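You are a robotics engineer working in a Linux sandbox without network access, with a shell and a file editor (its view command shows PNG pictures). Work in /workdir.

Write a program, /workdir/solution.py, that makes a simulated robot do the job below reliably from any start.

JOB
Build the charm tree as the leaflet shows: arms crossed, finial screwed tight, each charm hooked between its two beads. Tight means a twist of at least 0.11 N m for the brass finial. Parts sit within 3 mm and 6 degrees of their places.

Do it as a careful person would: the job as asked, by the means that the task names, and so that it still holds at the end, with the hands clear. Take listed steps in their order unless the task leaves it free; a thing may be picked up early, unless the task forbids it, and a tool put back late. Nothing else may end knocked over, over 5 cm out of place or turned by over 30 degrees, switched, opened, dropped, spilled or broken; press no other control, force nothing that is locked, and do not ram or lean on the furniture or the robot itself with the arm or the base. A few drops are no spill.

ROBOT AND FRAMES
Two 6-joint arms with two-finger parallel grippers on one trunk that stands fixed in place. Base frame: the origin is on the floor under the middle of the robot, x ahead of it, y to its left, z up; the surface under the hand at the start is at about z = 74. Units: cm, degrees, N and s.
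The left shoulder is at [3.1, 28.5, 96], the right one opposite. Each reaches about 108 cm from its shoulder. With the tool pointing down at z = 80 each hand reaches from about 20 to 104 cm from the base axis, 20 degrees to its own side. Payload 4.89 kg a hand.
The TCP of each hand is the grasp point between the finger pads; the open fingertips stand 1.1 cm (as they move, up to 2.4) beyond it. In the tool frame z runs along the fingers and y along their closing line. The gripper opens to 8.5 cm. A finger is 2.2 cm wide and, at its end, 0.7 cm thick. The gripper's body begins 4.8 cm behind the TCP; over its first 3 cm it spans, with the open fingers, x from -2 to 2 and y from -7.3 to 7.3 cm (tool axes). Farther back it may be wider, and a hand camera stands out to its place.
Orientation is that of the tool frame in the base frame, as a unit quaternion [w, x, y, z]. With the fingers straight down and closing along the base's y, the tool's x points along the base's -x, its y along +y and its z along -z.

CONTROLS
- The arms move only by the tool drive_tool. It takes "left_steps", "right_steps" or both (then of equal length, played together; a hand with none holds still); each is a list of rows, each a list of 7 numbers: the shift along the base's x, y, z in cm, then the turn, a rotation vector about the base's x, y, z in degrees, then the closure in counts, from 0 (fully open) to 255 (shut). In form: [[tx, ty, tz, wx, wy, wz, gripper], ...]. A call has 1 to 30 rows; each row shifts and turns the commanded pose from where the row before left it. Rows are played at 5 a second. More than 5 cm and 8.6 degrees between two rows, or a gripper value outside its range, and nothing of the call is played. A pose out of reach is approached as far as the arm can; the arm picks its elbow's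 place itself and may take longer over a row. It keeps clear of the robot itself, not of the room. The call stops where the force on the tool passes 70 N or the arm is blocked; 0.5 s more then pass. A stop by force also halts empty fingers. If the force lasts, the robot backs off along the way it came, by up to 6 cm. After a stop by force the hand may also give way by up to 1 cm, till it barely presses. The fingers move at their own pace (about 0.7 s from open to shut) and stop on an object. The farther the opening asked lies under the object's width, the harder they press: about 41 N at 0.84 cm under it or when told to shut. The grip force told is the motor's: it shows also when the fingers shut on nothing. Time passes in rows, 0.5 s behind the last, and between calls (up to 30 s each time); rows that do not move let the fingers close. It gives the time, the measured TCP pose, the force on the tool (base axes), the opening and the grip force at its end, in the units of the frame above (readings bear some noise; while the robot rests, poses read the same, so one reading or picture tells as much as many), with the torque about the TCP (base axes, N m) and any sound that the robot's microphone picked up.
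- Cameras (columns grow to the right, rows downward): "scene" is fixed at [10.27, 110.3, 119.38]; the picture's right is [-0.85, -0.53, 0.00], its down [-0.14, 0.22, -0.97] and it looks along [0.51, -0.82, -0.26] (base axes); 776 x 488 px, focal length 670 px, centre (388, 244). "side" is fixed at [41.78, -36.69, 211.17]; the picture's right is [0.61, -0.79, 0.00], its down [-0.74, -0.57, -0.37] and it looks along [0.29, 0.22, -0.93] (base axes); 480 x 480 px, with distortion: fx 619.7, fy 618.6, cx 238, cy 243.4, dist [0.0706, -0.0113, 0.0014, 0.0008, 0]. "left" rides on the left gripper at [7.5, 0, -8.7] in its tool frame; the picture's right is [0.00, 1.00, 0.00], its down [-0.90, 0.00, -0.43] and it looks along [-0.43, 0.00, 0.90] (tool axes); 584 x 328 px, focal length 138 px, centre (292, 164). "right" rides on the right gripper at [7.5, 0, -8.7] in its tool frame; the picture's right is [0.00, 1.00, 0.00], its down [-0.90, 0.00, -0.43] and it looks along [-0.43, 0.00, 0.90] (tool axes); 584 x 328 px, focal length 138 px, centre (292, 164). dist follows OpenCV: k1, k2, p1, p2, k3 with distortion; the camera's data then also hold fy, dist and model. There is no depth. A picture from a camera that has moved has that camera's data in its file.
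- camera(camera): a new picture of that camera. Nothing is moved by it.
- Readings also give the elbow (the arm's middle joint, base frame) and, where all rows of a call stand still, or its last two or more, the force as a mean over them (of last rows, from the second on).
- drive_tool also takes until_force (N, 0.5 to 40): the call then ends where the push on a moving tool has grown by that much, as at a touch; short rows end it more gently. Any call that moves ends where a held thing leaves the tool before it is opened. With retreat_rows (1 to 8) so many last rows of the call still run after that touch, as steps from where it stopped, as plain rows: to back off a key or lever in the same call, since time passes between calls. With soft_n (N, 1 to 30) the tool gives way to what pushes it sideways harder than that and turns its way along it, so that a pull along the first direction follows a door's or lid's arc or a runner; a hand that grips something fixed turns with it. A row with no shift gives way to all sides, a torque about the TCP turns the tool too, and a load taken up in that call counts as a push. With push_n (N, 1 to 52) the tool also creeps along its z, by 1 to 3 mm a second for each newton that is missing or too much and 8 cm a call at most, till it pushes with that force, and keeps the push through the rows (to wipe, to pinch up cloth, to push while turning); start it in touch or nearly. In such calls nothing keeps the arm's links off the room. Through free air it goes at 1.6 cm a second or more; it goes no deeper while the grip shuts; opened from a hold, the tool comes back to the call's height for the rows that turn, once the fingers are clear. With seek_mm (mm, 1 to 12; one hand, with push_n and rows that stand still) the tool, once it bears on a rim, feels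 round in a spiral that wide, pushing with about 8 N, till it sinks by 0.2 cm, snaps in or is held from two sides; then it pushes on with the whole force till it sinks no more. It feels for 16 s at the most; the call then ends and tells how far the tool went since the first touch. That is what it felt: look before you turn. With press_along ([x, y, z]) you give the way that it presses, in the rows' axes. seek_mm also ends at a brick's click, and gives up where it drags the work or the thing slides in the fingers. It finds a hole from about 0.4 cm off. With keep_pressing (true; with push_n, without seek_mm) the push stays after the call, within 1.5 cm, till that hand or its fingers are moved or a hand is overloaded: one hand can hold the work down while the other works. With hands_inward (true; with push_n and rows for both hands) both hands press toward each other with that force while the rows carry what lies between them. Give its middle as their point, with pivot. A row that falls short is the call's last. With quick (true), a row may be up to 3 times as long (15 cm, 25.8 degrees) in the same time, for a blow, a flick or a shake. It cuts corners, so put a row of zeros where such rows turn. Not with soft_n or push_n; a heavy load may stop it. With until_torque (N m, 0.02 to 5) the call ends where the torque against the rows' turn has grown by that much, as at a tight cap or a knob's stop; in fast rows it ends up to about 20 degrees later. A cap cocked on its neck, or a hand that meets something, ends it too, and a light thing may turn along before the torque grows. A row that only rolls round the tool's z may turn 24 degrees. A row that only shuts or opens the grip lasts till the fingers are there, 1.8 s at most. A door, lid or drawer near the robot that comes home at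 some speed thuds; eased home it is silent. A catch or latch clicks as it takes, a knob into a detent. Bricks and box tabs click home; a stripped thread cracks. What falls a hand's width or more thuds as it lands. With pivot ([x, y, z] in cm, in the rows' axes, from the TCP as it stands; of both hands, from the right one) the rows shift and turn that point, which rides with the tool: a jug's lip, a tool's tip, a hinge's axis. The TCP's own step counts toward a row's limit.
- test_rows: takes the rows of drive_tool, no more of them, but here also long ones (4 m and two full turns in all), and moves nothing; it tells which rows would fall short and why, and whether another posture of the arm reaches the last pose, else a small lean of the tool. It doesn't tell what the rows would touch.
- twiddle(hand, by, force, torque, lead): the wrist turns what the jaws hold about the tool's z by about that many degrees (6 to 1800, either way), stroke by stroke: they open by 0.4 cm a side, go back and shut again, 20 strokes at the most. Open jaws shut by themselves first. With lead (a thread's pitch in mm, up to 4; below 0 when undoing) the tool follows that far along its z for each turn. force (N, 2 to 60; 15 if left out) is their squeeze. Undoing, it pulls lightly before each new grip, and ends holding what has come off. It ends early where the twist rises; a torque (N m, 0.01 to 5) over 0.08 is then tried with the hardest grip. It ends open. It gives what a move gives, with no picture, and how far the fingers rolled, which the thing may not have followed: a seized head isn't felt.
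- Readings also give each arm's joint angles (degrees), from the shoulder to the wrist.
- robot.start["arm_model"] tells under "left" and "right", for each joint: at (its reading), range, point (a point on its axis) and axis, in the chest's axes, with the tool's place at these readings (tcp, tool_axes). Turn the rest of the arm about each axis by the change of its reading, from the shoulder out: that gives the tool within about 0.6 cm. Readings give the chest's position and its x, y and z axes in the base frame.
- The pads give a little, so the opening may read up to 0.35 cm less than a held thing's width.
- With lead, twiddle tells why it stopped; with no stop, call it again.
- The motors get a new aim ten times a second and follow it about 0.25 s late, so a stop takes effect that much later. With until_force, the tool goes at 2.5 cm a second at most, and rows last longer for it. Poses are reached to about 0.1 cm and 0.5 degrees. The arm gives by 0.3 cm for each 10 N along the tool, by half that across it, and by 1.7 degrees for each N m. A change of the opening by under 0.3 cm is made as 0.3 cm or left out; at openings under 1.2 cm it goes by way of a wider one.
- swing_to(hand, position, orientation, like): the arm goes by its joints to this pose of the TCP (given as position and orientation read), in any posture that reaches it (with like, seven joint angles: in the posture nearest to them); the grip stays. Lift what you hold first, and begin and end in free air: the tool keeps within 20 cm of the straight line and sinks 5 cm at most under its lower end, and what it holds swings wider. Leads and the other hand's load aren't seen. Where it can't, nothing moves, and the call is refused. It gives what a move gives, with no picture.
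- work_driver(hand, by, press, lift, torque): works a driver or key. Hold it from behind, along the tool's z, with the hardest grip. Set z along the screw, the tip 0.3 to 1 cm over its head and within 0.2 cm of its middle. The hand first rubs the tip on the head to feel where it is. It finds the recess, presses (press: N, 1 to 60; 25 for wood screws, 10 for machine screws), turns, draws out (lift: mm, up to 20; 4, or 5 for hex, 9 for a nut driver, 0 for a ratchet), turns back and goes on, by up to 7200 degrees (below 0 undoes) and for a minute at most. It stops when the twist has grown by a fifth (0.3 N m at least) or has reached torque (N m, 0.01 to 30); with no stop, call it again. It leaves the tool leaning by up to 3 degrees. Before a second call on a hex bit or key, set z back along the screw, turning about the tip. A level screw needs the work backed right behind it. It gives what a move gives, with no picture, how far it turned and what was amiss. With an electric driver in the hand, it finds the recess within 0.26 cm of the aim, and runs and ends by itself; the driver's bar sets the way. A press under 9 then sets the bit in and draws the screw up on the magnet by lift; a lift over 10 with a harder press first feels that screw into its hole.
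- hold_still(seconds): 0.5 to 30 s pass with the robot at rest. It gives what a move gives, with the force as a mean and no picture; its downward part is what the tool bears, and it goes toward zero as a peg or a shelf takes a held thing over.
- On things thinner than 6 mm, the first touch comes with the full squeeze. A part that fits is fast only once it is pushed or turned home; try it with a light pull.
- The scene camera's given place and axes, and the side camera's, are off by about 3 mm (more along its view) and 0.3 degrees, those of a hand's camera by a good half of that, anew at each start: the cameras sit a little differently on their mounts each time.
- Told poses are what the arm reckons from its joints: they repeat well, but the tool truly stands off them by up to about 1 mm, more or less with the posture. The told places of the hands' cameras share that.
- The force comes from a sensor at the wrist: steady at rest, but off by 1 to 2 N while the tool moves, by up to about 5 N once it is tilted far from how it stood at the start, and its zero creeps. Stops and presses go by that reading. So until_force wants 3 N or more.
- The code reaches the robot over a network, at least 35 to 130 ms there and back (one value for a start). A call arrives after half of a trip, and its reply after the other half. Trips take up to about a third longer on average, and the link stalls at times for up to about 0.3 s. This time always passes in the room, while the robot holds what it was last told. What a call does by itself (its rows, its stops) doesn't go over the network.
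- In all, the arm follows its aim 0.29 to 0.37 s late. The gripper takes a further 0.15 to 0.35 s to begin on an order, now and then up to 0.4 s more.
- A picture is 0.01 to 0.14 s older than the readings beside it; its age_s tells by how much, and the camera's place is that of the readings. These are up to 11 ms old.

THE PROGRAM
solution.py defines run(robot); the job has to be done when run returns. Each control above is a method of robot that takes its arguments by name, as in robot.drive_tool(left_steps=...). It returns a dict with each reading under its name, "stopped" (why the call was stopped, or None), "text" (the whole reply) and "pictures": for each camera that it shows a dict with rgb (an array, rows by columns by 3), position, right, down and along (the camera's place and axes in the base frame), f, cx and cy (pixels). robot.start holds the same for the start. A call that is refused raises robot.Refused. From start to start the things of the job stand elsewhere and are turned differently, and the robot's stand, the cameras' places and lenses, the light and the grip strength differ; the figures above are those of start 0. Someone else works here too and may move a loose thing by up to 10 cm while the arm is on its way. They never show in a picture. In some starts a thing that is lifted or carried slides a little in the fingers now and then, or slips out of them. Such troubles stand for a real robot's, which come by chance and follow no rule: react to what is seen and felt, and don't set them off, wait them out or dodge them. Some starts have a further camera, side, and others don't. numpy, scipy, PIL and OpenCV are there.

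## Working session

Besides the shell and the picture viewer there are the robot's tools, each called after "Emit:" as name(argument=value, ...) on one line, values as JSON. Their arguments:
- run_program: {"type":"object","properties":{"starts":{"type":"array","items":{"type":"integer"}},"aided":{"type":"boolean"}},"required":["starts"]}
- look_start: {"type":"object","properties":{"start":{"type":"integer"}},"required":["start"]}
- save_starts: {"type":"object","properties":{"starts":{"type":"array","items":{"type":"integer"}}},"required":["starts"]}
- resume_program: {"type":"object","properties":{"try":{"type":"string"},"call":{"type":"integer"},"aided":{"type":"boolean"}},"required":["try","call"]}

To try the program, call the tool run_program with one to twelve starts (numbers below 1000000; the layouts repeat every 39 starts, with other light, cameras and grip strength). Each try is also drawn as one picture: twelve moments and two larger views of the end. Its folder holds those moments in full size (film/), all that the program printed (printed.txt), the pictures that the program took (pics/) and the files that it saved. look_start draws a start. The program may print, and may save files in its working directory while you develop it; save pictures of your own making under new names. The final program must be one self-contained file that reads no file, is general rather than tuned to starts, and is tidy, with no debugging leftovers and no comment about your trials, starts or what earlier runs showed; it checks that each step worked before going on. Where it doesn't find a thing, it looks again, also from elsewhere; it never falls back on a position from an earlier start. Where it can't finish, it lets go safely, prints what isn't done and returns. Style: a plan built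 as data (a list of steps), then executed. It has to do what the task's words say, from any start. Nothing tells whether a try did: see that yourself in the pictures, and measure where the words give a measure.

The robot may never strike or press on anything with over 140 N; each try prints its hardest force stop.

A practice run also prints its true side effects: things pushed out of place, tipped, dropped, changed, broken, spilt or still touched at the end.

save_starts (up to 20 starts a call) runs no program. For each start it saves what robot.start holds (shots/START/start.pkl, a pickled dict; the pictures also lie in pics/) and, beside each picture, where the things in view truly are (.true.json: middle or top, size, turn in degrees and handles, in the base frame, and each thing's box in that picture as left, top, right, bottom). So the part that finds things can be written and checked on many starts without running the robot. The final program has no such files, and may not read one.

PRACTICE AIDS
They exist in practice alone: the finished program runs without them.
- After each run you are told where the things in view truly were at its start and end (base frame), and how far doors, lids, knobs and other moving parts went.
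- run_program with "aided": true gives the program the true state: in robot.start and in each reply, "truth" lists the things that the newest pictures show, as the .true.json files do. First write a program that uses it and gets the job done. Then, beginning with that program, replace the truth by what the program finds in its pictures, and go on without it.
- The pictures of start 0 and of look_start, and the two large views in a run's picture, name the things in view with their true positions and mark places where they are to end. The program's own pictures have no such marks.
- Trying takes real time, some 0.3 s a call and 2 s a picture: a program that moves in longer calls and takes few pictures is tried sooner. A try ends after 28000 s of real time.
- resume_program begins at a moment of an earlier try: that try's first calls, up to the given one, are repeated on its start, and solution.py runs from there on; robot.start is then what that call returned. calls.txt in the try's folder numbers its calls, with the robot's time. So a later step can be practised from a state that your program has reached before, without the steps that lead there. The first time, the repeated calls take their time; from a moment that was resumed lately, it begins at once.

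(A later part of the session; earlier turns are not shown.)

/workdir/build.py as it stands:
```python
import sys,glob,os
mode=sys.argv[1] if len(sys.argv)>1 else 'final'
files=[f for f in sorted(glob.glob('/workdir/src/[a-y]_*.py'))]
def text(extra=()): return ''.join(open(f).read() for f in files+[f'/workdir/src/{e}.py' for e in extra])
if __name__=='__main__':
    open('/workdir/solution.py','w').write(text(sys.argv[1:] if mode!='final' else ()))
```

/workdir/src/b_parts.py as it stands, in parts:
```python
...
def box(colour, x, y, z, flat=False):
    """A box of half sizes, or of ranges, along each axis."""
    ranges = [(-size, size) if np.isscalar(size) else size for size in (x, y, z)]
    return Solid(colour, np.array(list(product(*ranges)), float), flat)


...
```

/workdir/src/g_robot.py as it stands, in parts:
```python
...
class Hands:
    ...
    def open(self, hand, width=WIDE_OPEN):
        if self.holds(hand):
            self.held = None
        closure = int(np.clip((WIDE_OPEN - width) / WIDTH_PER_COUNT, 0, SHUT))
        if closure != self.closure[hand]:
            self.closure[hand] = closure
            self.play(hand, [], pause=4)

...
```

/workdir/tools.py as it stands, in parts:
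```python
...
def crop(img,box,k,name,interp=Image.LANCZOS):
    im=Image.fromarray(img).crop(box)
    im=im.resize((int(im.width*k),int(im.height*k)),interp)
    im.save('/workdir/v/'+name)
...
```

```bash
cd /workdir && awk '$2>95 && $2<345 {printf "%s:%s%s ", $1,$2,substr($4,1,1)}' runs/023_start2034/calls.txt; echo; echo; awk '$2>1040 && $2<1150 {printf "%s:%s%s ", $1,$2,substr($4,1,1)}' runs/023_start2034/calls.txt; echo; ls runs/023_start2034/pics | grep png | tr '\n' ' ' | cut -c1-3000; cat src/z_rec.py
```

```text
40:95.3d 41:95.4c 42:97.7d 43:97.8c 44:99.7d 45:99.8c 46:103.5d 47:103.6c 48:105.2d 49:105.3c 50:106.9d 51:107.9d 52:109.3d 53:112.2d 54:113.6d 55:114.8d 56:116.0d 57:118.1d 58:119.5d 59:120.7d 60:122.1d 61:124.0d 62:125.4d 63:126.6d 64:127.8d 65:130.0d 66:131.4d 67:132.6d 68:133.8d 69:135.8d 70:137.2d 71:138.4d 72:139.6d 73:141.7d 74:143.1d 75:144.2d 76:145.4d 77:147.5d 78:148.9d 79:150.1d 80:151.5d 81:153.3d 82:154.8d 83:156.0d 84:157.2d 85:159.3d 86:160.7d 87:160.8c 88:162.2d 89:163.6d 90:165.5d 91:166.9d 92:168.1d 93:169.2d 94:171.3d 95:172.7d 96:173.9d 97:175.3d 98:177.5d 99:178.9d 100:179.0c 101:180.5d 102:182.0d 103:183.9d 104:185.4d 105:186.6d 106:188.0d 107:190.1d 108:191.5d 109:192.7d 110:194.1d 111:196.2d 112:197.7d 113:198.9d 114:200.3d 115:202.2d 116:203.7d 117:204.9d 118:206.2d 119:208.3d 120:209.7d 121:210.9d 122:212.3d 123:214.4d 124:215.9d 125:217.1d 126:218.5d 127:220.6d 128:222.0d 129:223.2d 130:224.5d 131:226.8d 132:228.0d 133:228.1c 134:229.6d 135:230.8d 136:232.8d 137:234.2d 138:234.3c 139:235.8d 140:237.4d 141:239.2d 142:240.6d 143:241.8d 144:243.0d 145:245.0d 146:246.5d 147:247.7d 148:249.3d 149:251.5d 150:252.9d 151:253.0c 152:254.5d 153:256.1d 154:257.9d 155:259.3d 156:260.5d 157:262.1d 158:264.2d 159:265.6d 160:266.8d 161:268.2d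 162:270.2d 163:271.6d 164:273.4d 165:274.6d 166:274.7c 167:276.3d 168:276.4c 169:277.9d 170:278.9d 171:280.3d 172:283.4d 173:285.0d 174:285.2c 175:286.6d 176:287.9d 177:289.3d 178:290.5d 179:290.6c 180:292.1d 181:293.2d 182:294.8d 183:295.9d 184:296.0c 185:297.6d 186:298.7d 187:300.1d 188:301.2d 189:301.3c 190:302.8d 191:304.0d 192:305.2d 193:306.5d 194:306.6c 195:308.1d 196:309.3d 197:310.8d 198:312.3d 199:312.4c 200:314.1d 201:315.3d 202:316.7d 203:318.3d 204:318.4c 205:319.9d 206:321.3d 207:322.5d 208:323.7d 209:323.8c 210:325.3d 211:326.5d 212:328.0d 213:329.3d 214:329.4c 215:330.9d 216:332.3d 217:333.9d 218:335.3d 219:337.3d 220:340.7d 221:340.8c 222:343.1d 

456:1043.0d 457:1043.2c 458:1045.6d 459:1045.8c 460:1048.0d 461:1048.2c 462:1055.0d 463:1055.1c 464:1056.9d 465:1059.7d 466:1063.8d 467:1065.9d 468:1069.4d 469:1069.5c 470:1072.7d 471:1075.7d 472:1075.8c 473:1077.1d 474:1080.5d 475:1080.6c 476:1083.1d 477:1083.3c 478:1085.5d 479:1085.6c 480:1093.2d 481:1094.6d 482:1096.8d 483:1100.4d 484:1102.6d 485:1106.7d 486:1109.0d 487:1109.2c 488:1111.7d 489:1111.8c 490:1116.3d 491:1118.8d 492:1121.2d 493:1121.3c 494:1123.7d 495:1123.8c 496:1126.4d 497:1126.5c 498:1128.9d 499:1129.0c 500:1134.1d 501:1134.2c 502:1137.5d 503:1137.6c 504:1141.3d 505:1141.4c 506:1144.3d 507:1148.4d 508:1148.5c 
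000_left.png 000_right.png 000_scene.png 000_side.png 006_right.png 008_right.png 012_left.png 015_left.png 017_left.png 020_left.png 024_left.png 028_left.png 030_left.png 032_left.png 035_left.png 042_left.png 046_left.png 049_left.png 052_left.png 054_left.png 056_left.png 059_left.png 061_left.png 106_left.png 121_left.png 158_left.png 164_left.png 178_left.png 195_left.png 197_left.png 203_left.png 209_left.png 214_left.png 219_left.png 225_left.png 230_left.png 235_left.png 241_left.png 246_left.png 254_left.png 257_left.png 260_left.png 262_left.png 264_left.png 267_left.png 276_left.png 279_left.png 283_right.png 286_right.png 290_left.png 292_left.png 294_left.png 296_left.png 299_left.png 302_left.png 305_left.png 308_left.png 310_left.png 312_left.png 316_left.png 320_left.png 322_left.png 324_left.png 326_left.png 332_left.png 339_left.png 342_left.png 345_left.png 347_left.png 350_left.png 352_left.png 359_left.png 363_left.png 366_left.png 368_left.png 370_left.png 372_left.png 383_left.png 386_left.png 398_left.png 403_right.png 406_right.png 408_right.png 410_right.png 413_right.png 419_right.png 424_left.png 427_left.png 429_left.png 431_left.png 434_left.png 440_left.png 445_right.png 448_right.png 450_right.png 452_right.png 455_right.png 461_right.png 466_left.png 469_left.png 471_left.png 473_left.png 476_left.png 482_left.png 487_right.png 490_right.png 492_right.png 494_right.png 496_right.png 502_right.png 505_right.png 508_right.png 510_right.png 512_right.png 515_right.png 521_right.png 524_right.png 527_right.png 529_right.png 531_right.png 539_right.png 542_right.png 546_left.png 548_left.png 550_left.png 552_left.png 554_left.png 556_left.png 558_left.png 561_right.png 563_right.png 565_right.png 568_right.png 571_right.png 574_right.png 576_right.png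 578_right.png 584_right.png 588_right.png 590_right.png 593_left.png 595_left.png 597_left.png 599_left.png 601_left.png 604_left.png 606_left.png 609_right.png 611_right.png 613_right.png 616_right.png 618_right.png 621_left.png 623_left.png 625_left.png 627_left.png 629_left.png 631_left.png 633_left.png 636_right.png 638_right.png 641_right.png 644_right.png 646_right.png 649_left.png 651_left.png 653_left.png 655_left.png 657_left.png 659_left.png 661_left.png 664_right.png 666_right.png 668_right.png 671_right.png 673_right.png 676_left.png 678_left.png 680_left.png 683_left.png 685_left.png 687_left.png 689_left.png 692_right.png 694_right.png 696_right.png 699_right.png 701_right.png 704_left.png 706_left.png 708_left.png 710_left.png 712_left.png 714_left.png 716_left.png 719_right.png 721_right.png 724_right.png 727_right.png 729_right.png 732_left.png 734_left.png 736_left.png 738_left.png 740_left.png 742_left.png 744_left.png 747_right.png 749_right.png 751_right.png 


import pickle as _pk, sys as _sys, time as _time, traceback as _tb
_n=[0]; _log=open('log.txt','w'); _calls=[0]; _t0=_time.time()
_KINDS={'round black foot':'foot','red mast':'mast','beaded arm':'arm','red spacer':'spacer','brass finial':'finial','mast block':'mast block','charm block':'charm block','yellow pouch charm':'yellow charm','red ball charm':'red charm','green pouch charm':'green charm','blue ball charm':'blue charm'}
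_MID={'foot':1.8,'mast':11.15,'arm':.7,'spacer':2,'finial':1.7,'mast block':1.3,'charm block':1.5}
def _L(self,*a):
    print('%6.1f c%03d'%(self.readings['time'],_calls[0]),*a,file=_log,flush=True)
def _r(a,n=2): return '('+' '.join(('%.'+str(n)+'f')%x for x in a)+')'
def _err(self,thing):
    ts=[t for t in (getattr(self,'truth',None) or []) if _KINDS.get(t['name'])==thing.kind]
    if not ts: return thing.kind+' no truth'
    mid=place(thing.pose,(0,0,_MID.get(thing.kind,-4.52)))
    t=min(ts,key=lambda t:norm(mid-t['centre']))
    sym={'foot':90,'mast':90,'arm':180}.get(thing.kind,360)
    return '%s err %s yaw %.1f lean %.1f/%s'%(thing.kind,_r(mid-t['centre']),0 if thing.kind in('spacer','finial') else (heading(thing.pose)-t['yaw']+sym/2)%sym-sym/2,lean(thing.pose),t.get('tilt',0))
def _look(self, hand):
    r=self.robot.camera(camera=hand); picture=r['pictures'][hand]
    f=_sys._getframe(1); tag=f.f_code.co_name+'-'+f.f_back.f_code.co_name
    _n[0]+=1
    st=[(t.kind,t.pose,t.seat) for t in self.bench.things]
    held=None if not self.held else (self.held.hand,self.bench.things.index(self.held.thing),self.held.grip.pose,self.held.grip.width,self.held.seen)
    _pk.dump(dict(picture=picture,tool=self.tool(hand),width=self.width(hand),hand=hand,truth=r.get('truth'),tag=tag,things=st,held=held,edge=self.bench.edge,lenses=self.lenses,time=self.readings['time'],
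        site=self.site,results={k:self.bench.things.index(t) for k,t in self.results.items() if t in self.bench.things}),open(f'v{_n[0]:03d}.pkl','wb'))
    self.truth=r.get('truth')
    _L(self,'look v%03d'%_n[0],hand,tag,_r(self.tool(hand)[:3,3],1),'tilt %.0f'%(180-lean(self.tool(hand))))
    view = View(picture, self.tool(hand), self.width(hand))
    return view.correct(*self.lenses[hand]) if hand in self.lenses else view
Hands.look=_look
def _wrap(cls,name,after=None,before=None):
    old=getattr(cls,name)
    def new(self,*a,**k):
        b=before(self,*a,**k) if before else None
        try: r=old(self,*a,**k)
        except Setback as e:
            _L(self,'SETBACK in',name,e); raise
        if after: after(self,b,r,*a,**k)
        return r
    setattr(cls,name,new)
def _note(self,b,r,reply):
    h=self.held.hand if self.held else None
    if r or 'sound' in reply.get('text','').lower() or 'heard' in reply.get('text','').lower():
        _L(self,'  stop:',(r or '').replace('the force on the tool changed by as much as was asked','FORCE').split('; the commanded')[0][:170],'|',[(k,v) for k,v in reply.items() if 'sound' in k or 'heard' in k], (_r(self.readings[h+'_wrist_force'],1),_r(self.held.thing.pose[:3,3]),self.width(h)) if h else '')
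_wrap(Hands,'note',_note)
_wrap(Job,'locate',lambda self,b,r,group,view,spread,**k:_L(self,'  locate',len(group),'moved',_r(group[0].pose[:3,3]-b[:3,3]),_err(self,group[0]),'match %.2f'%(match(group[:1],[view],self.bench.things) or -1)),lambda self,group,*a,**k:group[0].pose)
_wrap(Job,'gauge_grip',lambda self,b,r,view,*a:_L(self,'  gauge',_r(self.held.thing.middle()-b[0]),'turn %.1f'%step_between(inv(b[2]),inv(self.held.grip.pose))[4],'before',b[1],'after',_err(self,self.held.thing)),lambda self,view,*a:(self.held.thing.middle(),_err(self,self.held.thing),self.held.grip.pose))
for _nm in('sink','hook'): _wrap(Job,_nm,lambda self,b,r,goal,way:_L(self,'  fitted',r,_r(self.held.thing.pose[:3,3]-goal[:3,3]),'F',_r(self.readings[self.held.hand+'_wrist_force'],1)))
_wrap(Job,'take',lambda self,b,r,*a:_L(self,'  took',self.held.thing.kind,self.held.hand,self.width(self.held.hand),'F',_r(self.readings[self.held.hand+'_wrist_force'],1)))
_wrap(Job,'survey',lambda self,b,r:_L(self,'survey',len(self.bench.things),'things; tree',len(self.bench.tree()),self.bench.missing(),[t.kind for t in self.bench.things if lean(t.pose)>20]))
_wrap(Job,'study',lambda self,b,r,thing,things:_L(self,'  study',r,'seat' if thing.seat is not None else 'loose',_r(b,1),_r(thing.middle(),1),_err(self,thing),'match %.2f'%_last[0]),lambda self,thing,things:thing.middle())
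_last=[0]; _fawu=find_any_way_up
def find_any_way_up(*a):
    _last[0]=_fawu(*a); return _last[0]
_wrap(Hands,'travel_to'); _wrap(Hands,'guarded'); _wrap(Job,'feel_grip'); _wrap(Job,'unload'); _wrap(Job,'aim')
_wrap(Job,'set_down',lambda self,b,r,goals:_L(self,'  set down'))
_wrap(Job,'choose',lambda self,b,r,things,*a,**k:_L(self,'  choose',[t.kind for t in things],k,None if r is None else '%s cost %.1f lean %.0f tilt %.0f'%(r.hand,r.cost,lean(r.thing.pose),180-lean(r.grip.pose)),'%.1fs'%(_time.time()-b)),lambda self,*a,**k:_time.time())
_wrap(Job,'seen_in_hand',lambda self,b,r,view,guess,*a:_L(self,'  seen',_r(step_between(shift(z=-1.4)@guess,shift(z=-1.4)@r[1])),'match %.2f'%r[0],_err(self,self.held.thing)))
def _step(step):
    def act(self,s):
        _L(self,'== STEP',s.name,'real %.0f'%(_time.time()-_t0))
        try: step.action(self,s)
        except Setback as e:
            _L(self,'!! FAILED',s.name,e); raise
    return step._replace(action=act)
PLAN=[_step(s) for s in PLAN]
class _Robot:
    def __init__(s,r): s.r=r
    def __getattr__(s,k):
        v=getattr(s.r,k)
        if k in('drive_tool','twiddle','camera','hold_still','swing_to','test_rows'):
            def f(*a,**kw):
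                _calls[0]+=1; r=v(*a,**kw)
                if k=='twiddle': print('   twiddle',kw,r['time'],r['stopped'],r[kw['hand']+'_position'],r['text'][-150:].replace('\n',' '),file=_log,flush=True)
                return r
            return f
        return v
_run=run
def run(robot):
    _run(_Robot(robot)); print('real %.0f'%(_time.time()-_t0),file=_log,flush=True)
```

```bash
cd /workdir && cat > t_sheet2034.py <<'E'
from PIL import Image, ImageDraw
import sys
d='runs/023_start2034/pics/'
def sheet(names,out,box,scale,cols):
    w,h=(box[2]-box[0])*scale,(box[3]-box[1])*scale
    S=Image.new('RGB',(w*cols,h*((len(names)+cols-1)//cols)))
    for i,n in enumerate(names):
        im=Image.open(d+n+'.png').convert('RGB').crop(box).resize((w,h),Image.LANCZOS)
        ImageDraw.Draw(im).text((4,4),n,fill=(255,255,0))
        S.paste(im,(w*(i%cols),h*(i//cols)))
    S.save(out)
sheet(['052_left','054_left','056_left','059_left','061_left','106_left','178_left','195_left','197_left','203_left','235_left','246_left'],'v/m2034.png',(222,60,362,230),2,6)
sheet(['529_right','531_right','539_right','542_right'],'v/c2034.png',(0,0,584,328),1,2)
E
python3 t_sheet2034.py
```

```text
(no output)
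```

View /workdir/v/m2034.png

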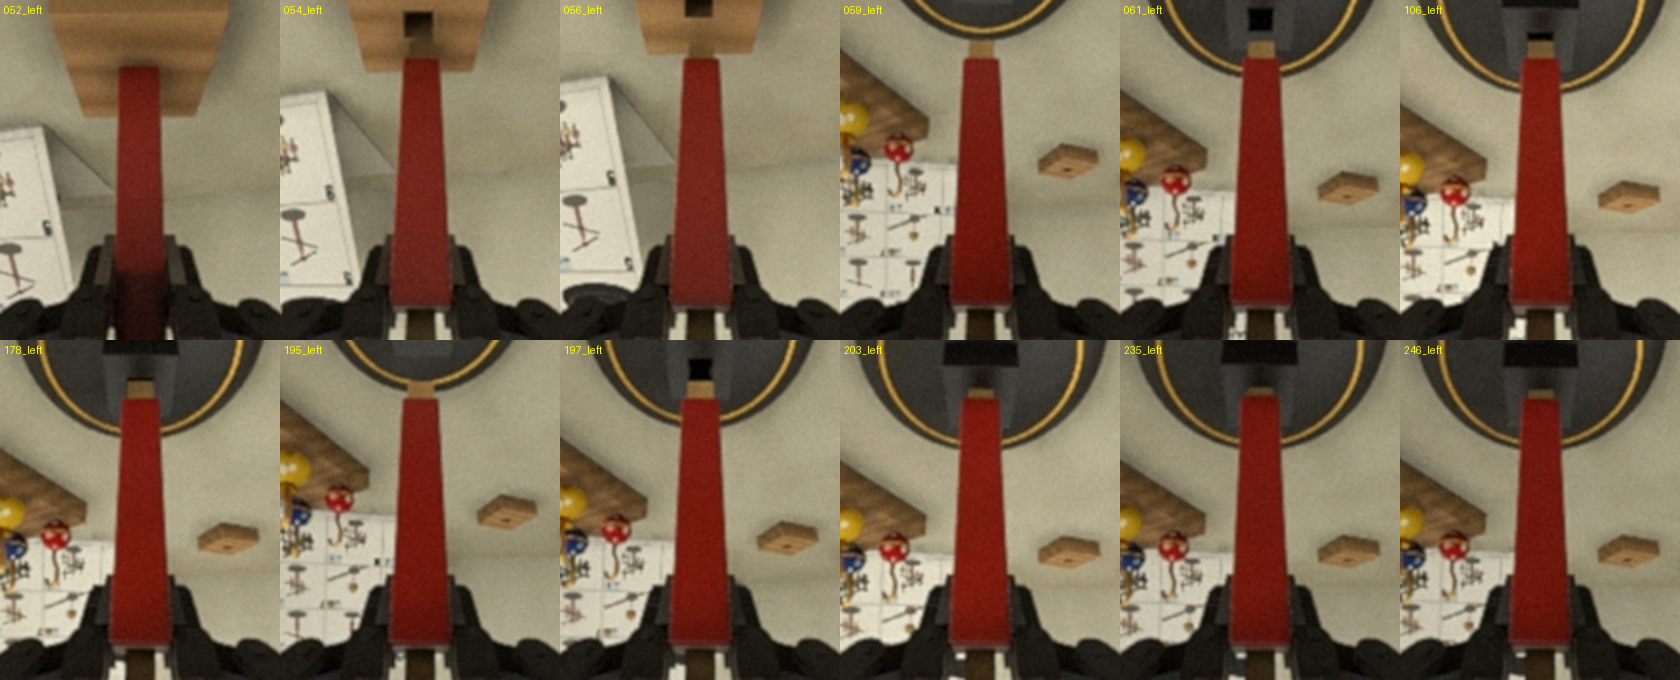

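View /workdir/v/c2034.png

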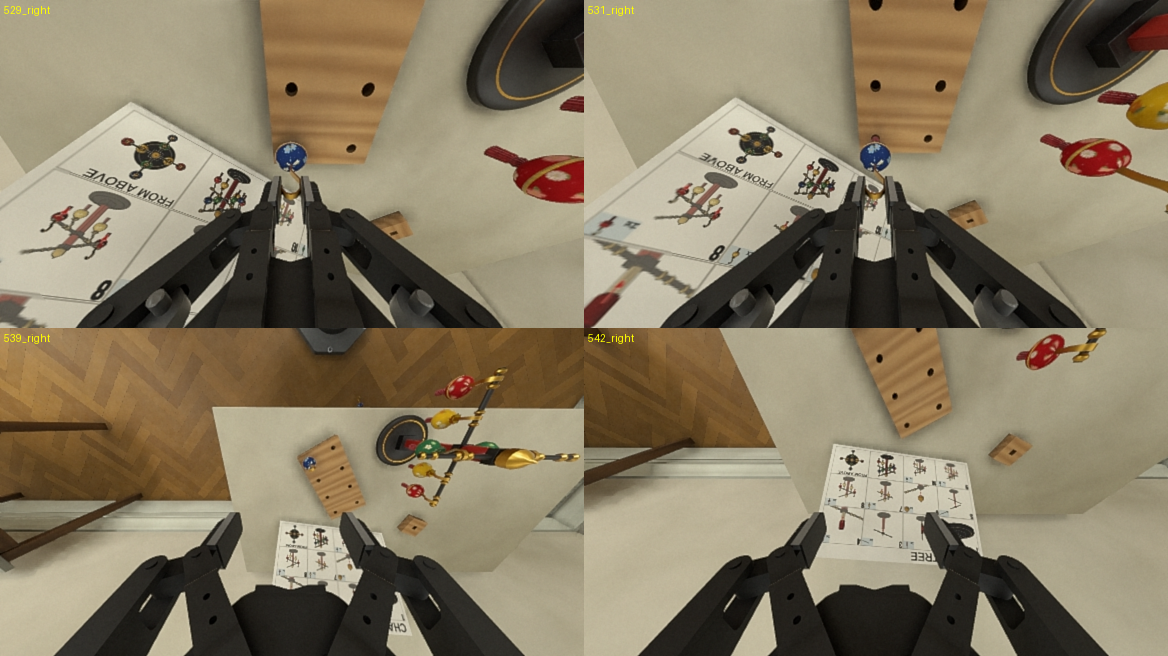

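```bash
cd /workdir
python3 build.py z_rec && tail -3 solution.py; cat t_sim.py; cat src/z_fault.py
```

```text
_run=run
def run(robot):
    _run(_Robot(robot)); print('real %.0f'%(_time.time()-_t0),file=_log,flush=True)
# the planner alone, on true (and jittered) layouts, with a robot that only follows its rows
from t_state import *
import time,sys,io,contextlib
np.set_printoptions(precision=1,suppress=True,linewidth=200)
class Fake:
    class Refused(Exception): pass
    def __init__(s):
        s.T={'left':shift(64.5,15.76,105)@DOWN,'right':shift(60.65,-38.77,109)@DOWN}; s.w=dict.fromkeys(HANDS,8.5); s.rows=0; s.start=s.reply(); s.job=None
    def reply(s,stopped=None):
        r={'stopped':stopped}
        for h in HANDS:
            r[h+'_position']=s.T[h][:3,3]; r[h+'_orientation']=Rotation.from_matrix(s.T[h][:3,:3]).as_quat(scalar_first=True); r[h+'_grip_width']=s.w[h]
        return r
    def drive_tool(s,**k):
        h='left' if 'left_steps' in k else 'right'
        for row in k[h+'_steps']:
            assert norm(row[:3])<=5 and norm(row[3:6])<=8.6
            s.T[h]=stepped(s.T[h],np.array(row[:6])); s.rows+=1
            if np.isnan(ARMS[h].joints(s.T[h],11)).any(): s.job.notes.add('reach '+s.job.undone()[0].name)
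            s.w[h]=max(WIDE_OPEN-WIDTH_PER_COUNT*row[6],s.job.taking if row[6]==SHUT else 0)
        return s.reply()
    def twiddle(s,**k): return s.reply('torque asked for')
class Sim(Job):
    def look(s,hand): return None
    def locate(s,*a,**k): pass
    def gauge_grip(s,v): pass
    def seen_in_hand(s,v,guess,*a): return 1,guess
    def survey(s):
        for hand, x, y, z, tilt in LOOKOUTS: s.go(hand, shift(x, y, z) @ turn(y=-tilt) @ DOWN); s.open(hand)
    def take(s,tr):
        s.taking=tr.grip.width; s.costs.append(tr.cost); return super().take(tr)
    def sink(s,goal,way):
        s.slide(s.held.hand,s.tool_for(on_way(goal,way[-1]))); return True
def jitter(b,rng,size):
    groups=[[t] for t in b.things if t.kind in('foot','arm','spacer','finial')]+[b.all('mast')+b.all('mast block'),b.all('charm block')+[t for t in b.things if t.kind.endswith('charm')]]
    mover=groups[rng.integers(5)]
    for g in groups:
        old=[t.pose for t in g]; c=old[0][:3,3]
        for _ in range(50):
            d=rng.normal(0,size,2) if g is not mover else (lambda a,r:r*np.array([np.cos(a),np.sin(a)]))(rng.uniform(0,7),rng.uniform(5,10))
            M=shift(*d)@shift(*c)@turn(z=rng.normal(0,4*size))@shift(*-c)
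            for t,p in zip(g,old): t.pose=M@p
            B=np.vstack([t.balls() for t in g])
            if apart(B,b.balls(g))>(1.5 if g is mover else 3) and (B[:,0]-B[:,3]).min()>b.edge+1 and g[0].pose[0,3]<108.5 and norm(g[0].pose[:2,3]-(6,42))<107+100*('charm' in g[0].kind): break
        else:
            for t,p in zip(g,old): t.pose=p
def make(s):
    b=layout(s)
    if s>=39: jitter(b,np.random.default_rng(s),2.5)
    r=Fake(); j=Sim(r,PLAN); r.job=j; j.bench=b; j.notes=set(); j.costs=[]; j.taking=0
    return j
if __name__=='__main__':
  for s in eval(sys.argv[1]):
    j=make(s); t0=time.time(); out=io.StringIO()
    with contextlib.redirect_stdout(out): j.carry_out()
    print(s,'OK' if not j.undone() else 'FAIL','%.0fs'%(time.time()-t0),'rows',j.robot.rows,'takes',len(j.costs),'max %.1f'%max(j.costs+[0]),'charms',np.array(j.costs[-8:]),'flips',sum(abs(step_between(j.results[p.name].seat,p.seat)[5])>90 for p in PLAN if p.kind and 'charm' in p.kind and p.name in j.results),None if j.site is None else np.r_[j.site[:2,3],round(heading(j.site))],j.notes or '',dict(Counter(out.getvalue().splitlines())) or '',flush=True)


# dev only: open the fingers part-way through some carries, so that the recovery is exercised
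_F = dict(rng=None, armed=None, plan=None, count=Counter())
_FAULT_KINDS = ['foot', 'mast', 'arm', 'spacer', 'finial', 'yellow charm', 'red charm', 'green charm', 'blue charm']
_FAULT_N = 3
_take0 = Job.take
def _take(self, transfer):
    if _F['rng'] is None:
        _F['rng'] = rng = np.random.default_rng(int(self.robot.start['pictures']['left']['rgb'].astype(np.int64).sum()) % 2 ** 31)
        kinds = rng.choice(_FAULT_KINDS, _FAULT_N, replace=False)
        _F['plan'] = {(str(k), int(rng.integers(STOCK[str(k)]))): ('lift' if rng.random() < 0.2 else 'travel', rng.uniform(0.1, 1)) for k in kinds}
        _L(self, 'FAULT PLAN', _F['plan'])
    kind = transfer.thing.kind
    _F['armed'] = _F['plan'].pop((kind, _F['count'][kind]), None)
    _F['count'][kind] += 1
    return _take0(self, transfer)
Job.take = _take
_play0 = Hands.play
def _play(self, hand, poses, pause=1, **guard):
    if _F['armed'] and self.holds(hand) and len(poses) > 1:
        where = 'travel' if _sys._getframe(1).f_code.co_name == 'travel_to' else 'lift' if _sys._getframe(2).f_code.co_name == 'take' else None
        if where == _F['armed'][0]:
            k = max(1, int(len(poses) * _F['armed'][1])); _F['armed'] = None
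            _play0(self, hand, poses[:k], pause=0)
            _L(self, 'DROP', self.held.thing.kind, where, k, len(poses), _r(self.held.thing.middle(), 1))
            count = int((WIDE_OPEN - self.held.grip.width - 1.2) / WIDTH_PER_COUNT)
            self.robot.drive_tool(**{hand + '_steps': [[0.0] * 6 + [count]] * 8})
            self.note(self.robot.drive_tool(**{hand + '_steps': [[0.0] * 6 + [SHUT]] * 5}))
            raise Setback(f'the {self.held.thing.kind} has slipped out')
    return _play0(self, hand, poses, pause, **guard)
Hands.play = _play
```

Emit:
run_program(starts=[2034], aided=true)

```text
start 2034: the program ran to its end; ended at 865 s after 317 calls; force stops 0; side effects: none; picture: runs/024_start2034/film.png
truly, at the start (base frame, cm): round black foot middle [77.7, 11.8, 75.8], turned -82.0 degrees; red mast middle [98.9, 23.5, 85.8], turned -112.0 degrees; beaded arm middle [80.8, 47.1, 74.7], turned -87.0 degrees; beaded arm middle [67.7, 38.8, 74.7], turned -77.0 degrees; red spacer middle [108.3, 38.6, 76.0], turned 30.0 degrees; yellow pouch charm middle [81.4, -4.9, 79.9], turned -60.0 degrees; yellow pouch charm middle [79.4, -15.3, 79.9], turned -60.0 degrees; red ball charm middle [69.3, -11.9, 79.9], turned -60.0 degrees; red ball charm middle [87.4, -1.3, 79.9], turned -60.0 degrees; green pouch charm middle [85.4, -11.8, 79.9], turned -60.0 degrees; green pouch charm middle [75.3, -8.4, 79.9], turned -60.0 degrees; blue ball charm middle [73.4, -18.8, 79.9], turned -60.0 degrees; blue ball charm middle [91.5, -8.2, 79.9], turned -60.0 degrees; brass finial middle [88.2, 35.2, 75.7], turned -66.0 degrees; charm block middle [80.4, -10.1, 75.5], turned -60.0 degrees
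truly, at the end (base frame, cm): round black foot middle [67.9, 9.0, 75.8], turned -90.0 degrees; red mast middle [67.9, 8.9, 86.8], turned -90.0 degrees; beaded arm middle [67.9, 8.9, 96.2], turned -91.0 degrees; beaded arm middle [67.9, 8.9, 90.8], turned 179.0 degrees; red spacer middle [68.0, 8.9, 93.5], turned -117.0 degrees; yellow pouch charm middle [73.5, 8.8, 85.9], turned 89.0 degrees; yellow pouch charm middle [62.3, 9.1, 85.9], turned 89.0 degrees; red ball charm middle [56.7, 9.2, 85.9], turned 89.0 degrees; red ball charm middle [79.1, 8.8, 85.9], turned 89.0 degrees; green pouch charm middle [68.2, 14.5, 91.3], turned -1.0 degrees; green pouch charm middle [68.0, 3.3, 91.3], turned -1.0 degrees; blue ball charm middle [67.9, -2.3, 91.3], turned 0.0 degrees; blue ball charm middle [68.2, 20.0, 91.3], turned -1.0 degrees; brass finial middle [67.9, 8.9, 98.6], turned -117.0 degrees
The charm tree is built.
```

```bash
cd /workdir && cp keep/final_022.py solution.py && sed -n '/STEP mast/,/STEP lower/p' runs/024_start2034/log.txt | cut -c1-220; cat t_stops.py; for d in runs/02[23]_*; do python3 - "$d" <<'E'
import sys
d=sys.argv[1]
c=[l.split() for l in open(d+'/calls.txt')]
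s=''.join(x[3][0] for x in c)
import re
print(d[5:], 'longest drive runs', sorted([(len(m.group()),m.start()) for m in re.finditer('d+',s)],reverse=True)[:3])
E
done
```

```text
  82.7 c033 == STEP mast real 118
  82.7 c033   choose ['mast'] {} left cost 2.0 lean 0 tilt 50 0.2s
  88.4 c036 look v013 left take-new (94.3 25.3 90.5) tilt 50
  88.4 c036   locate 1 moved (0.08 0.05 0.00) mast err (0.11 0.00 0.05) yaw 0.5 lean 0.0/0 match 0.79
  93.0 c039 look v014 left take-new (98.7 23.6 86.5) tilt 50
  93.0 c039   locate 1 moved (0.02 0.02 0.00) mast err (0.13 0.02 0.05) yaw 0.5 lean 0.0/0 match 0.79
  95.5 c041 look v015 left take-new (98.7 23.6 86.5) tilt 50
  95.5 c041   seen (0.01 0.05 0.02 0.04 -0.03 0.12) match 0.69 mast err (0.13 0.02 -0.05) yaw 0.5 lean 0.0/0
  97.9 c043 look v016 left take-new (98.7 23.6 89.7) tilt 50
  97.9 c043   seen (0.00 0.00 0.00 0.00 0.00 0.00) match 0.84 mast err (0.13 -0.01 0.00) yaw 0.5 lean 0.2/0
  97.9 c043   gauge (0.00 -0.00 0.00) turn 0.0 before mast err (0.13 -0.01 0.00) yaw 0.5 lean 0.2/0 after mast err (0.13 -0.01 0.00) yaw 0.5 lean 0.2/0
  97.9 c043   took mast left 2.0 F (0.8 1.0 1.2)
  97.9 c043   choose ['mast'] {} left cost 1.5 lean 0 tilt 50 0.1s
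 101.7 c045 look v017 left build_in-put_on (67.7 9.1 93.7) tilt 50
 101.7 c045   seen (0.00 0.00 0.00 0.00 0.00 0.00) match 0.79 mast err (0.20 0.08 -0.05) yaw 0.5 lean 0.2/0
 101.7 c045   gauge (0.00 0.00 0.00) turn 0.0 before mast err (0.20 0.08 -0.05) yaw 0.5 lean 0.2/0 after mast err (0.20 0.08 -0.05) yaw 0.5 lean 0.2/0
 101.7 c045   locate 1 moved (0.08 0.03 0.00) foot err (0.19 0.06 0.00) yaw -0.2 lean 0.0/0 match 0.70
 103.4 c047 look v018 left build_in-put_on (67.8 9.1 90.7) tilt 50
 103.4 c047   seen (0.00 0.00 0.00 0.00 0.00 0.00) match 0.82 mast err (0.21 0.07 -0.03) yaw 0.0 lean 0.2/0
 103.4 c047   gauge (0.00 0.00 0.00) turn 0.0 before mast err (0.21 0.07 -0.03) yaw 0.0 lean 0.2/0 after mast err (0.21 0.07 -0.03) yaw 0.0 lean 0.2/0
 103.4 c047   locate 1 moved (-0.00 -0.01 0.00) foot err (0.19 0.05 0.00) yaw -0.2 lean 0.0/0 match 0.71
 112.3 c051   stop: stopped in row 22 (left hand): FORCE | [] ('(0.8 0.2 2.8)', '(68.10 9.05 75.64)', 2.0)
 112.3 c051   fitted True (0.01 -0.00 -0.06) F (0.8 0.2 2.8)
 117.7 c054 look v019 left build_in-put_on (63.2 9.0 91.4) tilt 50
 117.7 c054   locate 1 moved (0.03 -0.00 -0.07) mast err (0.22 0.05 -0.02) yaw -0.2 lean 0.0/0 match 0.80
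 117.7 c054 == STEP lower arm real 160
import re,sys,glob
for step in ('mast','lower arm','spacer','upper arm','finial real'):
    print('##',step)
    for d in sorted(sum([glob.glob(f'runs/{r}_*') for r in sys.argv[1:]],[])):
        cur=None; zs=[]
        for l in open(d+'/log.txt'):
            if '== STEP' in l: cur=l.split('== STEP ')[1]
            if cur and cur.startswith(step):
                m=re.search(r"FORCE \| \[\] \('\(([^)]*)\)', '\(([^)]*)\)'",l)
                if m: zs.append('%.2f/%.0f'%(float(m[2].split()[2]),10*float(m[1].split()[2])))
                if 'fitted' in l: zs.append('|')
        if len(zs)>(3 if 'finial' in step else 2): print(d[5:],' '.join(zs[:22]),len(zs))
022_start1001 longest drive runs [(9, 166), (8, 127), (7, 90)]
022_start1005 longest drive runs [(9, 162), (7, 123), (7, 103)]
022_start1008 longest drive runs [(14, 47), (9, 133), (7, 94)]
022_start1012 longest drive runs [(9, 127), (7, 88), (7, 68)]
022_start1015 longest drive runs [(9, 129), (7, 215), (7, 88)]
022_start1019 longest drive runs [(21, 127), (7, 88), (7, 68)]
022_start1022 longest drive runs [(9, 125), (7, 286), (7, 86)]
022_start1026 longest drive runs [(15, 47), (9, 134), (7, 95)]
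022_start1029 longest drive runs [(9, 127), (7, 88), (7, 67)]
022_start1033 longest drive runs [(9, 129), (7, 90), (7, 69)]
022_start1036 longest drive runs [(11, 49), (9, 132), (7, 93)]
022_start1038 longest drive runs [(50, 49), (9, 171), (7, 132)]
023_start2028 longest drive runs [(29, 128), (7, 89), (7, 69)]
023_start2030 longest drive runs [(9, 185), (8, 127), (7, 90)]
023_start2031 longest drive runs [(9, 167), (8, 126), (7, 89)]
023_start2032 longest drive runs [(17, 125), (7, 86), (7, 66)]
023_start2034 longest drive runs [(37, 49), (32, 100), (14, 151)]
023_start2035 longest drive runs [(9, 125), (7, 86), (7, 66)]
023_start2037 longest drive runs [(10, 125), (7, 86), (7, 66)]
023_start2038 longest drive runs [(9, 129), (7, 90), (7, 70)]
023_start2039 longest drive runs [(9, 125), (7, 86), (7, 66)]
023_start2041 longest drive runs [(9, 129), (7, 90), (7, 69)]
023_start2042 longest drive runs [(17, 125), (7, 86), (7, 66)]
023_start2044 longest drive runs [(9, 165), (8, 86), (7, 126)]
```

```bash
cd /workdir && ls runs | cut -c1-3 | uniq -c | tr '\n' ' '; echo; grep -h -A60 " DROP " runs/01[67]_*/log.txt | grep -E "DROP|study True" | cut -c1-170 | head -120
```

```text
     12 010      12 013       6 014       4 015       6 016       8 017      12 018      11 019       4 020      12 021      12 022      12 023       1 024 
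 185.0 c087 DROP spacer travel 8 16 (83.7 17.3 91.7)
 277.4 c130   study True loose (84.2 17.5 76.0) (83.9 17.3 78.3) spacer err (0.09 0.07 -0.21) yaw 0.0 lean 1.0/0 match 0.73
 343.8 c168 DROP arm travel 13 14 (71.2 0.1 99.7)
 113.6 c046 DROP mast travel 4 11 (84.7 15.8 91.1)
 212.6 c085   study True loose (84.8 15.7 85.6) (84.9 15.8 84.9) mast err (-0.02 0.07 0.06) yaw 1.3 lean 0.4/0 match 0.65
 315.2 c138 DROP spacer travel 13 14 (68.9 16.8 101.0)
 385.0 c167   study True loose (83.4 25.0 76.0) (84.0 25.4 75.2) spacer err (-0.01 0.04 0.00) yaw 0.0 lean 90.0/90 match 0.86
1034.7 c383 DROP blue charm travel 27 29 (72.7 2.0 92.4)
1104.3 c413   study True loose (73.6 2.5 78.9) (73.8 2.6 78.5) blue charm err (-0.03 0.07 -0.02) yaw 1.3 lean 0.0/0 match 0.46
 109.8 c046 DROP mast travel 3 12 (90.9 20.0 90.6)
 169.1 c075   study True loose (90.9 20.0 90.6) (91.1 19.9 84.9) mast err (0.03 0.03 0.02) yaw 1.5 lean 0.1/0 match 0.69
 265.6 c131 DROP spacer lift 1 6 (101.8 39.6 76.5)
 340.0 c165   study True loose (64.8 -25.5 76.0) (64.8 -25.5 76.0) spacer err (0.03 -0.08 0.00) yaw 0.0 lean 0.0/0 match 0.76
 851.0 c326 DROP red charm lift 4 6 (67.3 -5.3 80.9)
 916.5 c355   study True loose (67.1 -5.5 78.9) (67.3 -5.5 78.9) red charm err (0.10 -0.10 -0.02) yaw 3.7 lean 0.0/0 match 0.45
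 510.4 c170 DROP yellow charm travel 14 26 (74.1 -16.8 98.8)
 574.0 c198   study True loose (71.5 -11.1 78.9) (71.6 -11.3 77.6) yellow charm err (-0.14 0.10 -0.08) yaw 0.6 lean 88.0/88 match 0.53
 697.6 c254   study True loose (65.0 -39.4 75.9) (65.3 -37.4 75.8) yellow charm err (0.01 -0.03 -0.02) yaw 1.7 lean 105.0/104 match 0.53
 845.1 c320 DROP red charm travel 4 15 (83.0 -4.9 87.0)
 907.6 c348   study True loose (83.0 -5.0 78.9) (82.9 -5.0 78.5) red charm err (-0.08 0.04 -0.02) yaw -6.7 lean 0.0/0 match 0.55
1055.0 c416 DROP green charm travel 3 20 (72.3 -20.2 91.8)
1159.9 c461   study True loose (76.0 -26.3 78.9) (76.1 -26.0 78.5) green charm err (-0.05 -0.02 -0.13) yaw 7.1 lean 124.0/124 match 0.51
1246.4 c499   study True loose (76.1 -26.0 78.5) (76.2 -26.0 78.6) green charm err (0.02 -0.03 -0.06) yaw -4.0 lean 124.0/124 match 0.53
1334.2 c537   study True loose (76.2 -26.0 78.6) (76.2 -26.0 78.6) green charm err (0.00 -0.04 -0.05) yaw -2.6 lean 124.0/124 match 0.54
  95.0 c042 DROP mast lift 1 6 (93.8 19.5 86.1)
 198.7 c089   study True loose (71.3 36.0 75.0) (71.3 36.0 75.0) mast err (0.07 0.13 0.00) yaw -0.7 lean 90.0/90 match 0.70
 760.6 c277 DROP red charm lift 1 6 (91.0 -24.3 79.4)
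 852.6 c323   study True loose (89.5 -32.3 78.9) (89.8 -31.3 78.9) blue charm err (0.09 0.02 -0.02) yaw 0.4 lean 0.0/0 match 0.43
 869.5 c330   study True loose (64.8 22.5 78.5) (61.0 26.0 75.8) red charm err (0.03 0.12 -0.07) yaw -75.8 lean 114.1/115 match 0.49
1072.7 c430 DROP green charm travel 6 21 (78.7 -25.8 91.5)
1163.3 c472   study True loose (78.6 -25.8 81.5) (78.5 -25.9 81.5) green charm err (-0.07 -0.04 -0.02) yaw 2.3 lean 0.0/0 match 0.54
 115.5 c046 DROP mast travel 8 10 (76.3 6.4 92.2)
 183.1 c076   study True loose (76.3 6.4 92.2) (76.3 6.5 86.5) mast err (-0.01 -0.13 -0.00) yaw -31.8 lean 0.8/0 match 0.53
 250.9 c103   study True loose (76.3 6.5 86.5) (76.4 6.6 86.5) mast err (0.06 -0.01 -0.00) yaw -38.3 lean 0.4/0 match 0.39
 319.6 c129   study True loose (76.4 6.6 86.5) (76.2 6.5 86.5) mast err (-0.11 -0.08 0.04) yaw -30.5 lean 0.4/0 match 0.52
 366.6 c202 DROP spacer travel 13 17 (75.2 2.9 98.1)
 424.9 c230   study True loose (75.1 3.0 76.0) (75.3 2.8 76.0) spacer err (0.09 -0.10 0.00) yaw 0.0 lean 0.0/0 match 0.76
 520.9 c280 DROP finial travel 17 20 (72.7 3.9 103.2)
 582.0 c308   study True loose (90.1 33.3 75.1) (90.1 33.1 75.5) finial err (-0.02 -0.04 0.00) yaw 0.0 lean 128.0/128 match 0.75
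 879.6 c372 DROP yellow charm travel 4 19 (74.6 -24.8 93.7)
 969.5 c416   study True loose (70.9 -30.9 78.9) (70.8 -31.0 78.7) yellow charm err (-0.04 -0.06 0.00) yaw -2.7 lean 124.2/124 match 0.49
1079.9 c468   study True loose (72.3 19.8 78.5) (72.6 20.0 76.1) yellow charm err (-0.04 -0.01 0.04) yaw -0.8 lean 69.9/70 match 0.48
 136.1 c065 DROP arm travel 7 13 (75.2 14.3 90.2)
 204.8 c094   study True loose (76.0 14.1 74.7) (75.8 14.0 75.6) arm err (-0.09 -0.02 0.06) yaw 0.5 lean 47.2/45 match 0.53
 381.2 c183 DROP finial travel 2 15 (92.9 30.2 81.7)
 444.9 c211   study True loose (93.0 30.2 75.1) (92.8 30.2 75.1) finial err (-0.07 -0.04 0.00) yaw 0.0 lean 0.0/0 match 0.80
 799.6 c294 DROP red charm travel 24 33 (77.7 1.3 100.3)
 895.3 c338   study True loose (78.9 -8.3 75.9) (78.7 -8.2 75.9) red charm err (-0.04 -0.03 0.04) yaw -1.5 lean 101.4/101 match 0.60
1019.2 c392   study True loose (71.6 24.0 75.9) (71.4 23.0 75.9) red charm err (-0.08 0.00 0.06) yaw -0.5 lean 100.2/100 match 0.55
 602.4 c211 DROP red charm travel 15 19 (80.1 11.6 95.8)
 690.8 c253   study True loose (87.4 13.1 75.9) (87.3 13.0 76.0) red charm err (0.04 -0.01 0.07) yaw -0.2 lean 100.0/101 match 0.66
 762.6 c288   study True loose (87.3 13.0 76.0) (87.3 13.0 75.9) red charm err (0.04 -0.02 0.06) yaw -0.5 lean 100.2/101 match 0.66
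 835.9 c323   study True loose (87.3 13.0 75.9) (87.3 13.0 76.0) red charm err (0.03 -0.00 0.11) yaw -0.4 lean 100.2/101 match 0.66
  94.0 c042 DROP mast lift 1 6 (103.9 23.5 86.1)
 202.3 c090   study True loose (64.7 -41.1 75.0) (64.5 -41.5 75.0) mast err (0.01 0.02 0.00) yaw -0.3 lean 90.0/90 match 0.66
 393.6 c186 DROP finial travel 4 14 (84.4 29.2 85.5)
 458.2 c215   study True loose (84.5 29.0 75.1) (84.4 29.1 75.1) finial err (-0.09 -0.09 0.00) yaw 0.0 lean 0.0/0 match 0.76
 775.8 c280 DROP yellow charm travel 22 37 (65.9 -13.3 95.0)
 845.7 c309   study True loose (66.3 -13.1 78.9) (66.1 -13.3 78.5) yellow charm err (-0.06 -0.02 -0.02) yaw 4.7 lean 0.0/0 match 0.50
 190.4 c069 DROP mast travel 9 15 (81.0 -3.0 91.5)
 317.5 c121   study True loose (71.5 3.3 75.0) (71.5 3.3 75.3) mast err (0.05 0.05 -0.07) yaw -12.7 lean 87.6/88 match 0.74
 902.0 c321 DROP green charm travel 20 22 (67.6 -16.5 93.4)
 964.7 c349   study True loose (68.1 -19.5 78.9) (67.8 -19.8 78.0) green charm err (-0.06 -0.09 0.12) yaw 2.7 lean 48.8/49 match 0.47
1061.5 c396 DROP blue charm travel 19 33 (66.1 -24.2 90.5)
1146.0 c436   study True loose (86.5 -32.3 78.9) (86.5 -32.1 78.9) blue charm err (0.10 -0.08 -0.02) yaw 1.5 lean 0.0/0 match 0.27
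 217.2 c106 DROP spacer travel 2 12 (66.5 12.7 84.7)
 309.6 c148   study True loose (66.4 12.9 76.0) (66.3 12.7 76.0) spacer err (-0.08 -0.01 0.00) yaw 0.0 lean 0.0/0 match 0.71
 803.3 c300 DROP red charm travel 21 23 (66.5 -1.7 88.1)
 856.0 c327   study True loose (66.4 -1.3 78.9) (66.5 -1.4 78.5) red charm err (-0.01 0.17 -0.02) yaw -1.3 lean 0.0/0 match 0.42
 982.4 c390 DROP green charm lift 5 6 (71.7 -13.2 81.5)
1042.2 c418   study True loose (71.6 -13.1 78.9) (71.8 -13.0 78.9) green charm err (0.08 0.15 -0.02) yaw -2.2 lean 0.0/0 match 0.45
 115.0 c046 DROP mast travel 8 10 (76.2 6.4 92.2)
 241.1 c097   study True loose (80.5 19.6 75.0) (79.6 18.8 76.9) mast err (-0.63 -0.73 -0.14) yaw 41.0 lean 77.6/78 match 0.42
 336.2 c137   study True loose (79.6 18.8 76.9) (80.0 19.6 77.0) mast err (0.05 -0.07 -0.10) yaw -34.7 lean 77.7/78 match 0.67
 529.9 c236 DROP arm travel 14 15 (76.4 6.9 99.9)
  72.7 c027 DROP foot travel 1 5 (76.5 1.4 77.6)
 185.1 c076 DROP mast travel 4 11 (79.6 15.1 90.2)
 242.9 c104   study True loose (79.6 15.1 90.2) (79.9 15.2 84.9) mast err (0.08 -0.01 0.06) yaw -2.6 lean 0.3/0 match 0.67
 969.0 c368 DROP blue charm lift 4 6 (87.1 -22.3 81.0)
1036.3 c397   study True loose (87.2 -22.4 78.9) (86.9 -22.3 78.9) blue charm err (-0.05 -0.02 -0.02) yaw 3.9 lean 0.0/0 match 0.35
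```

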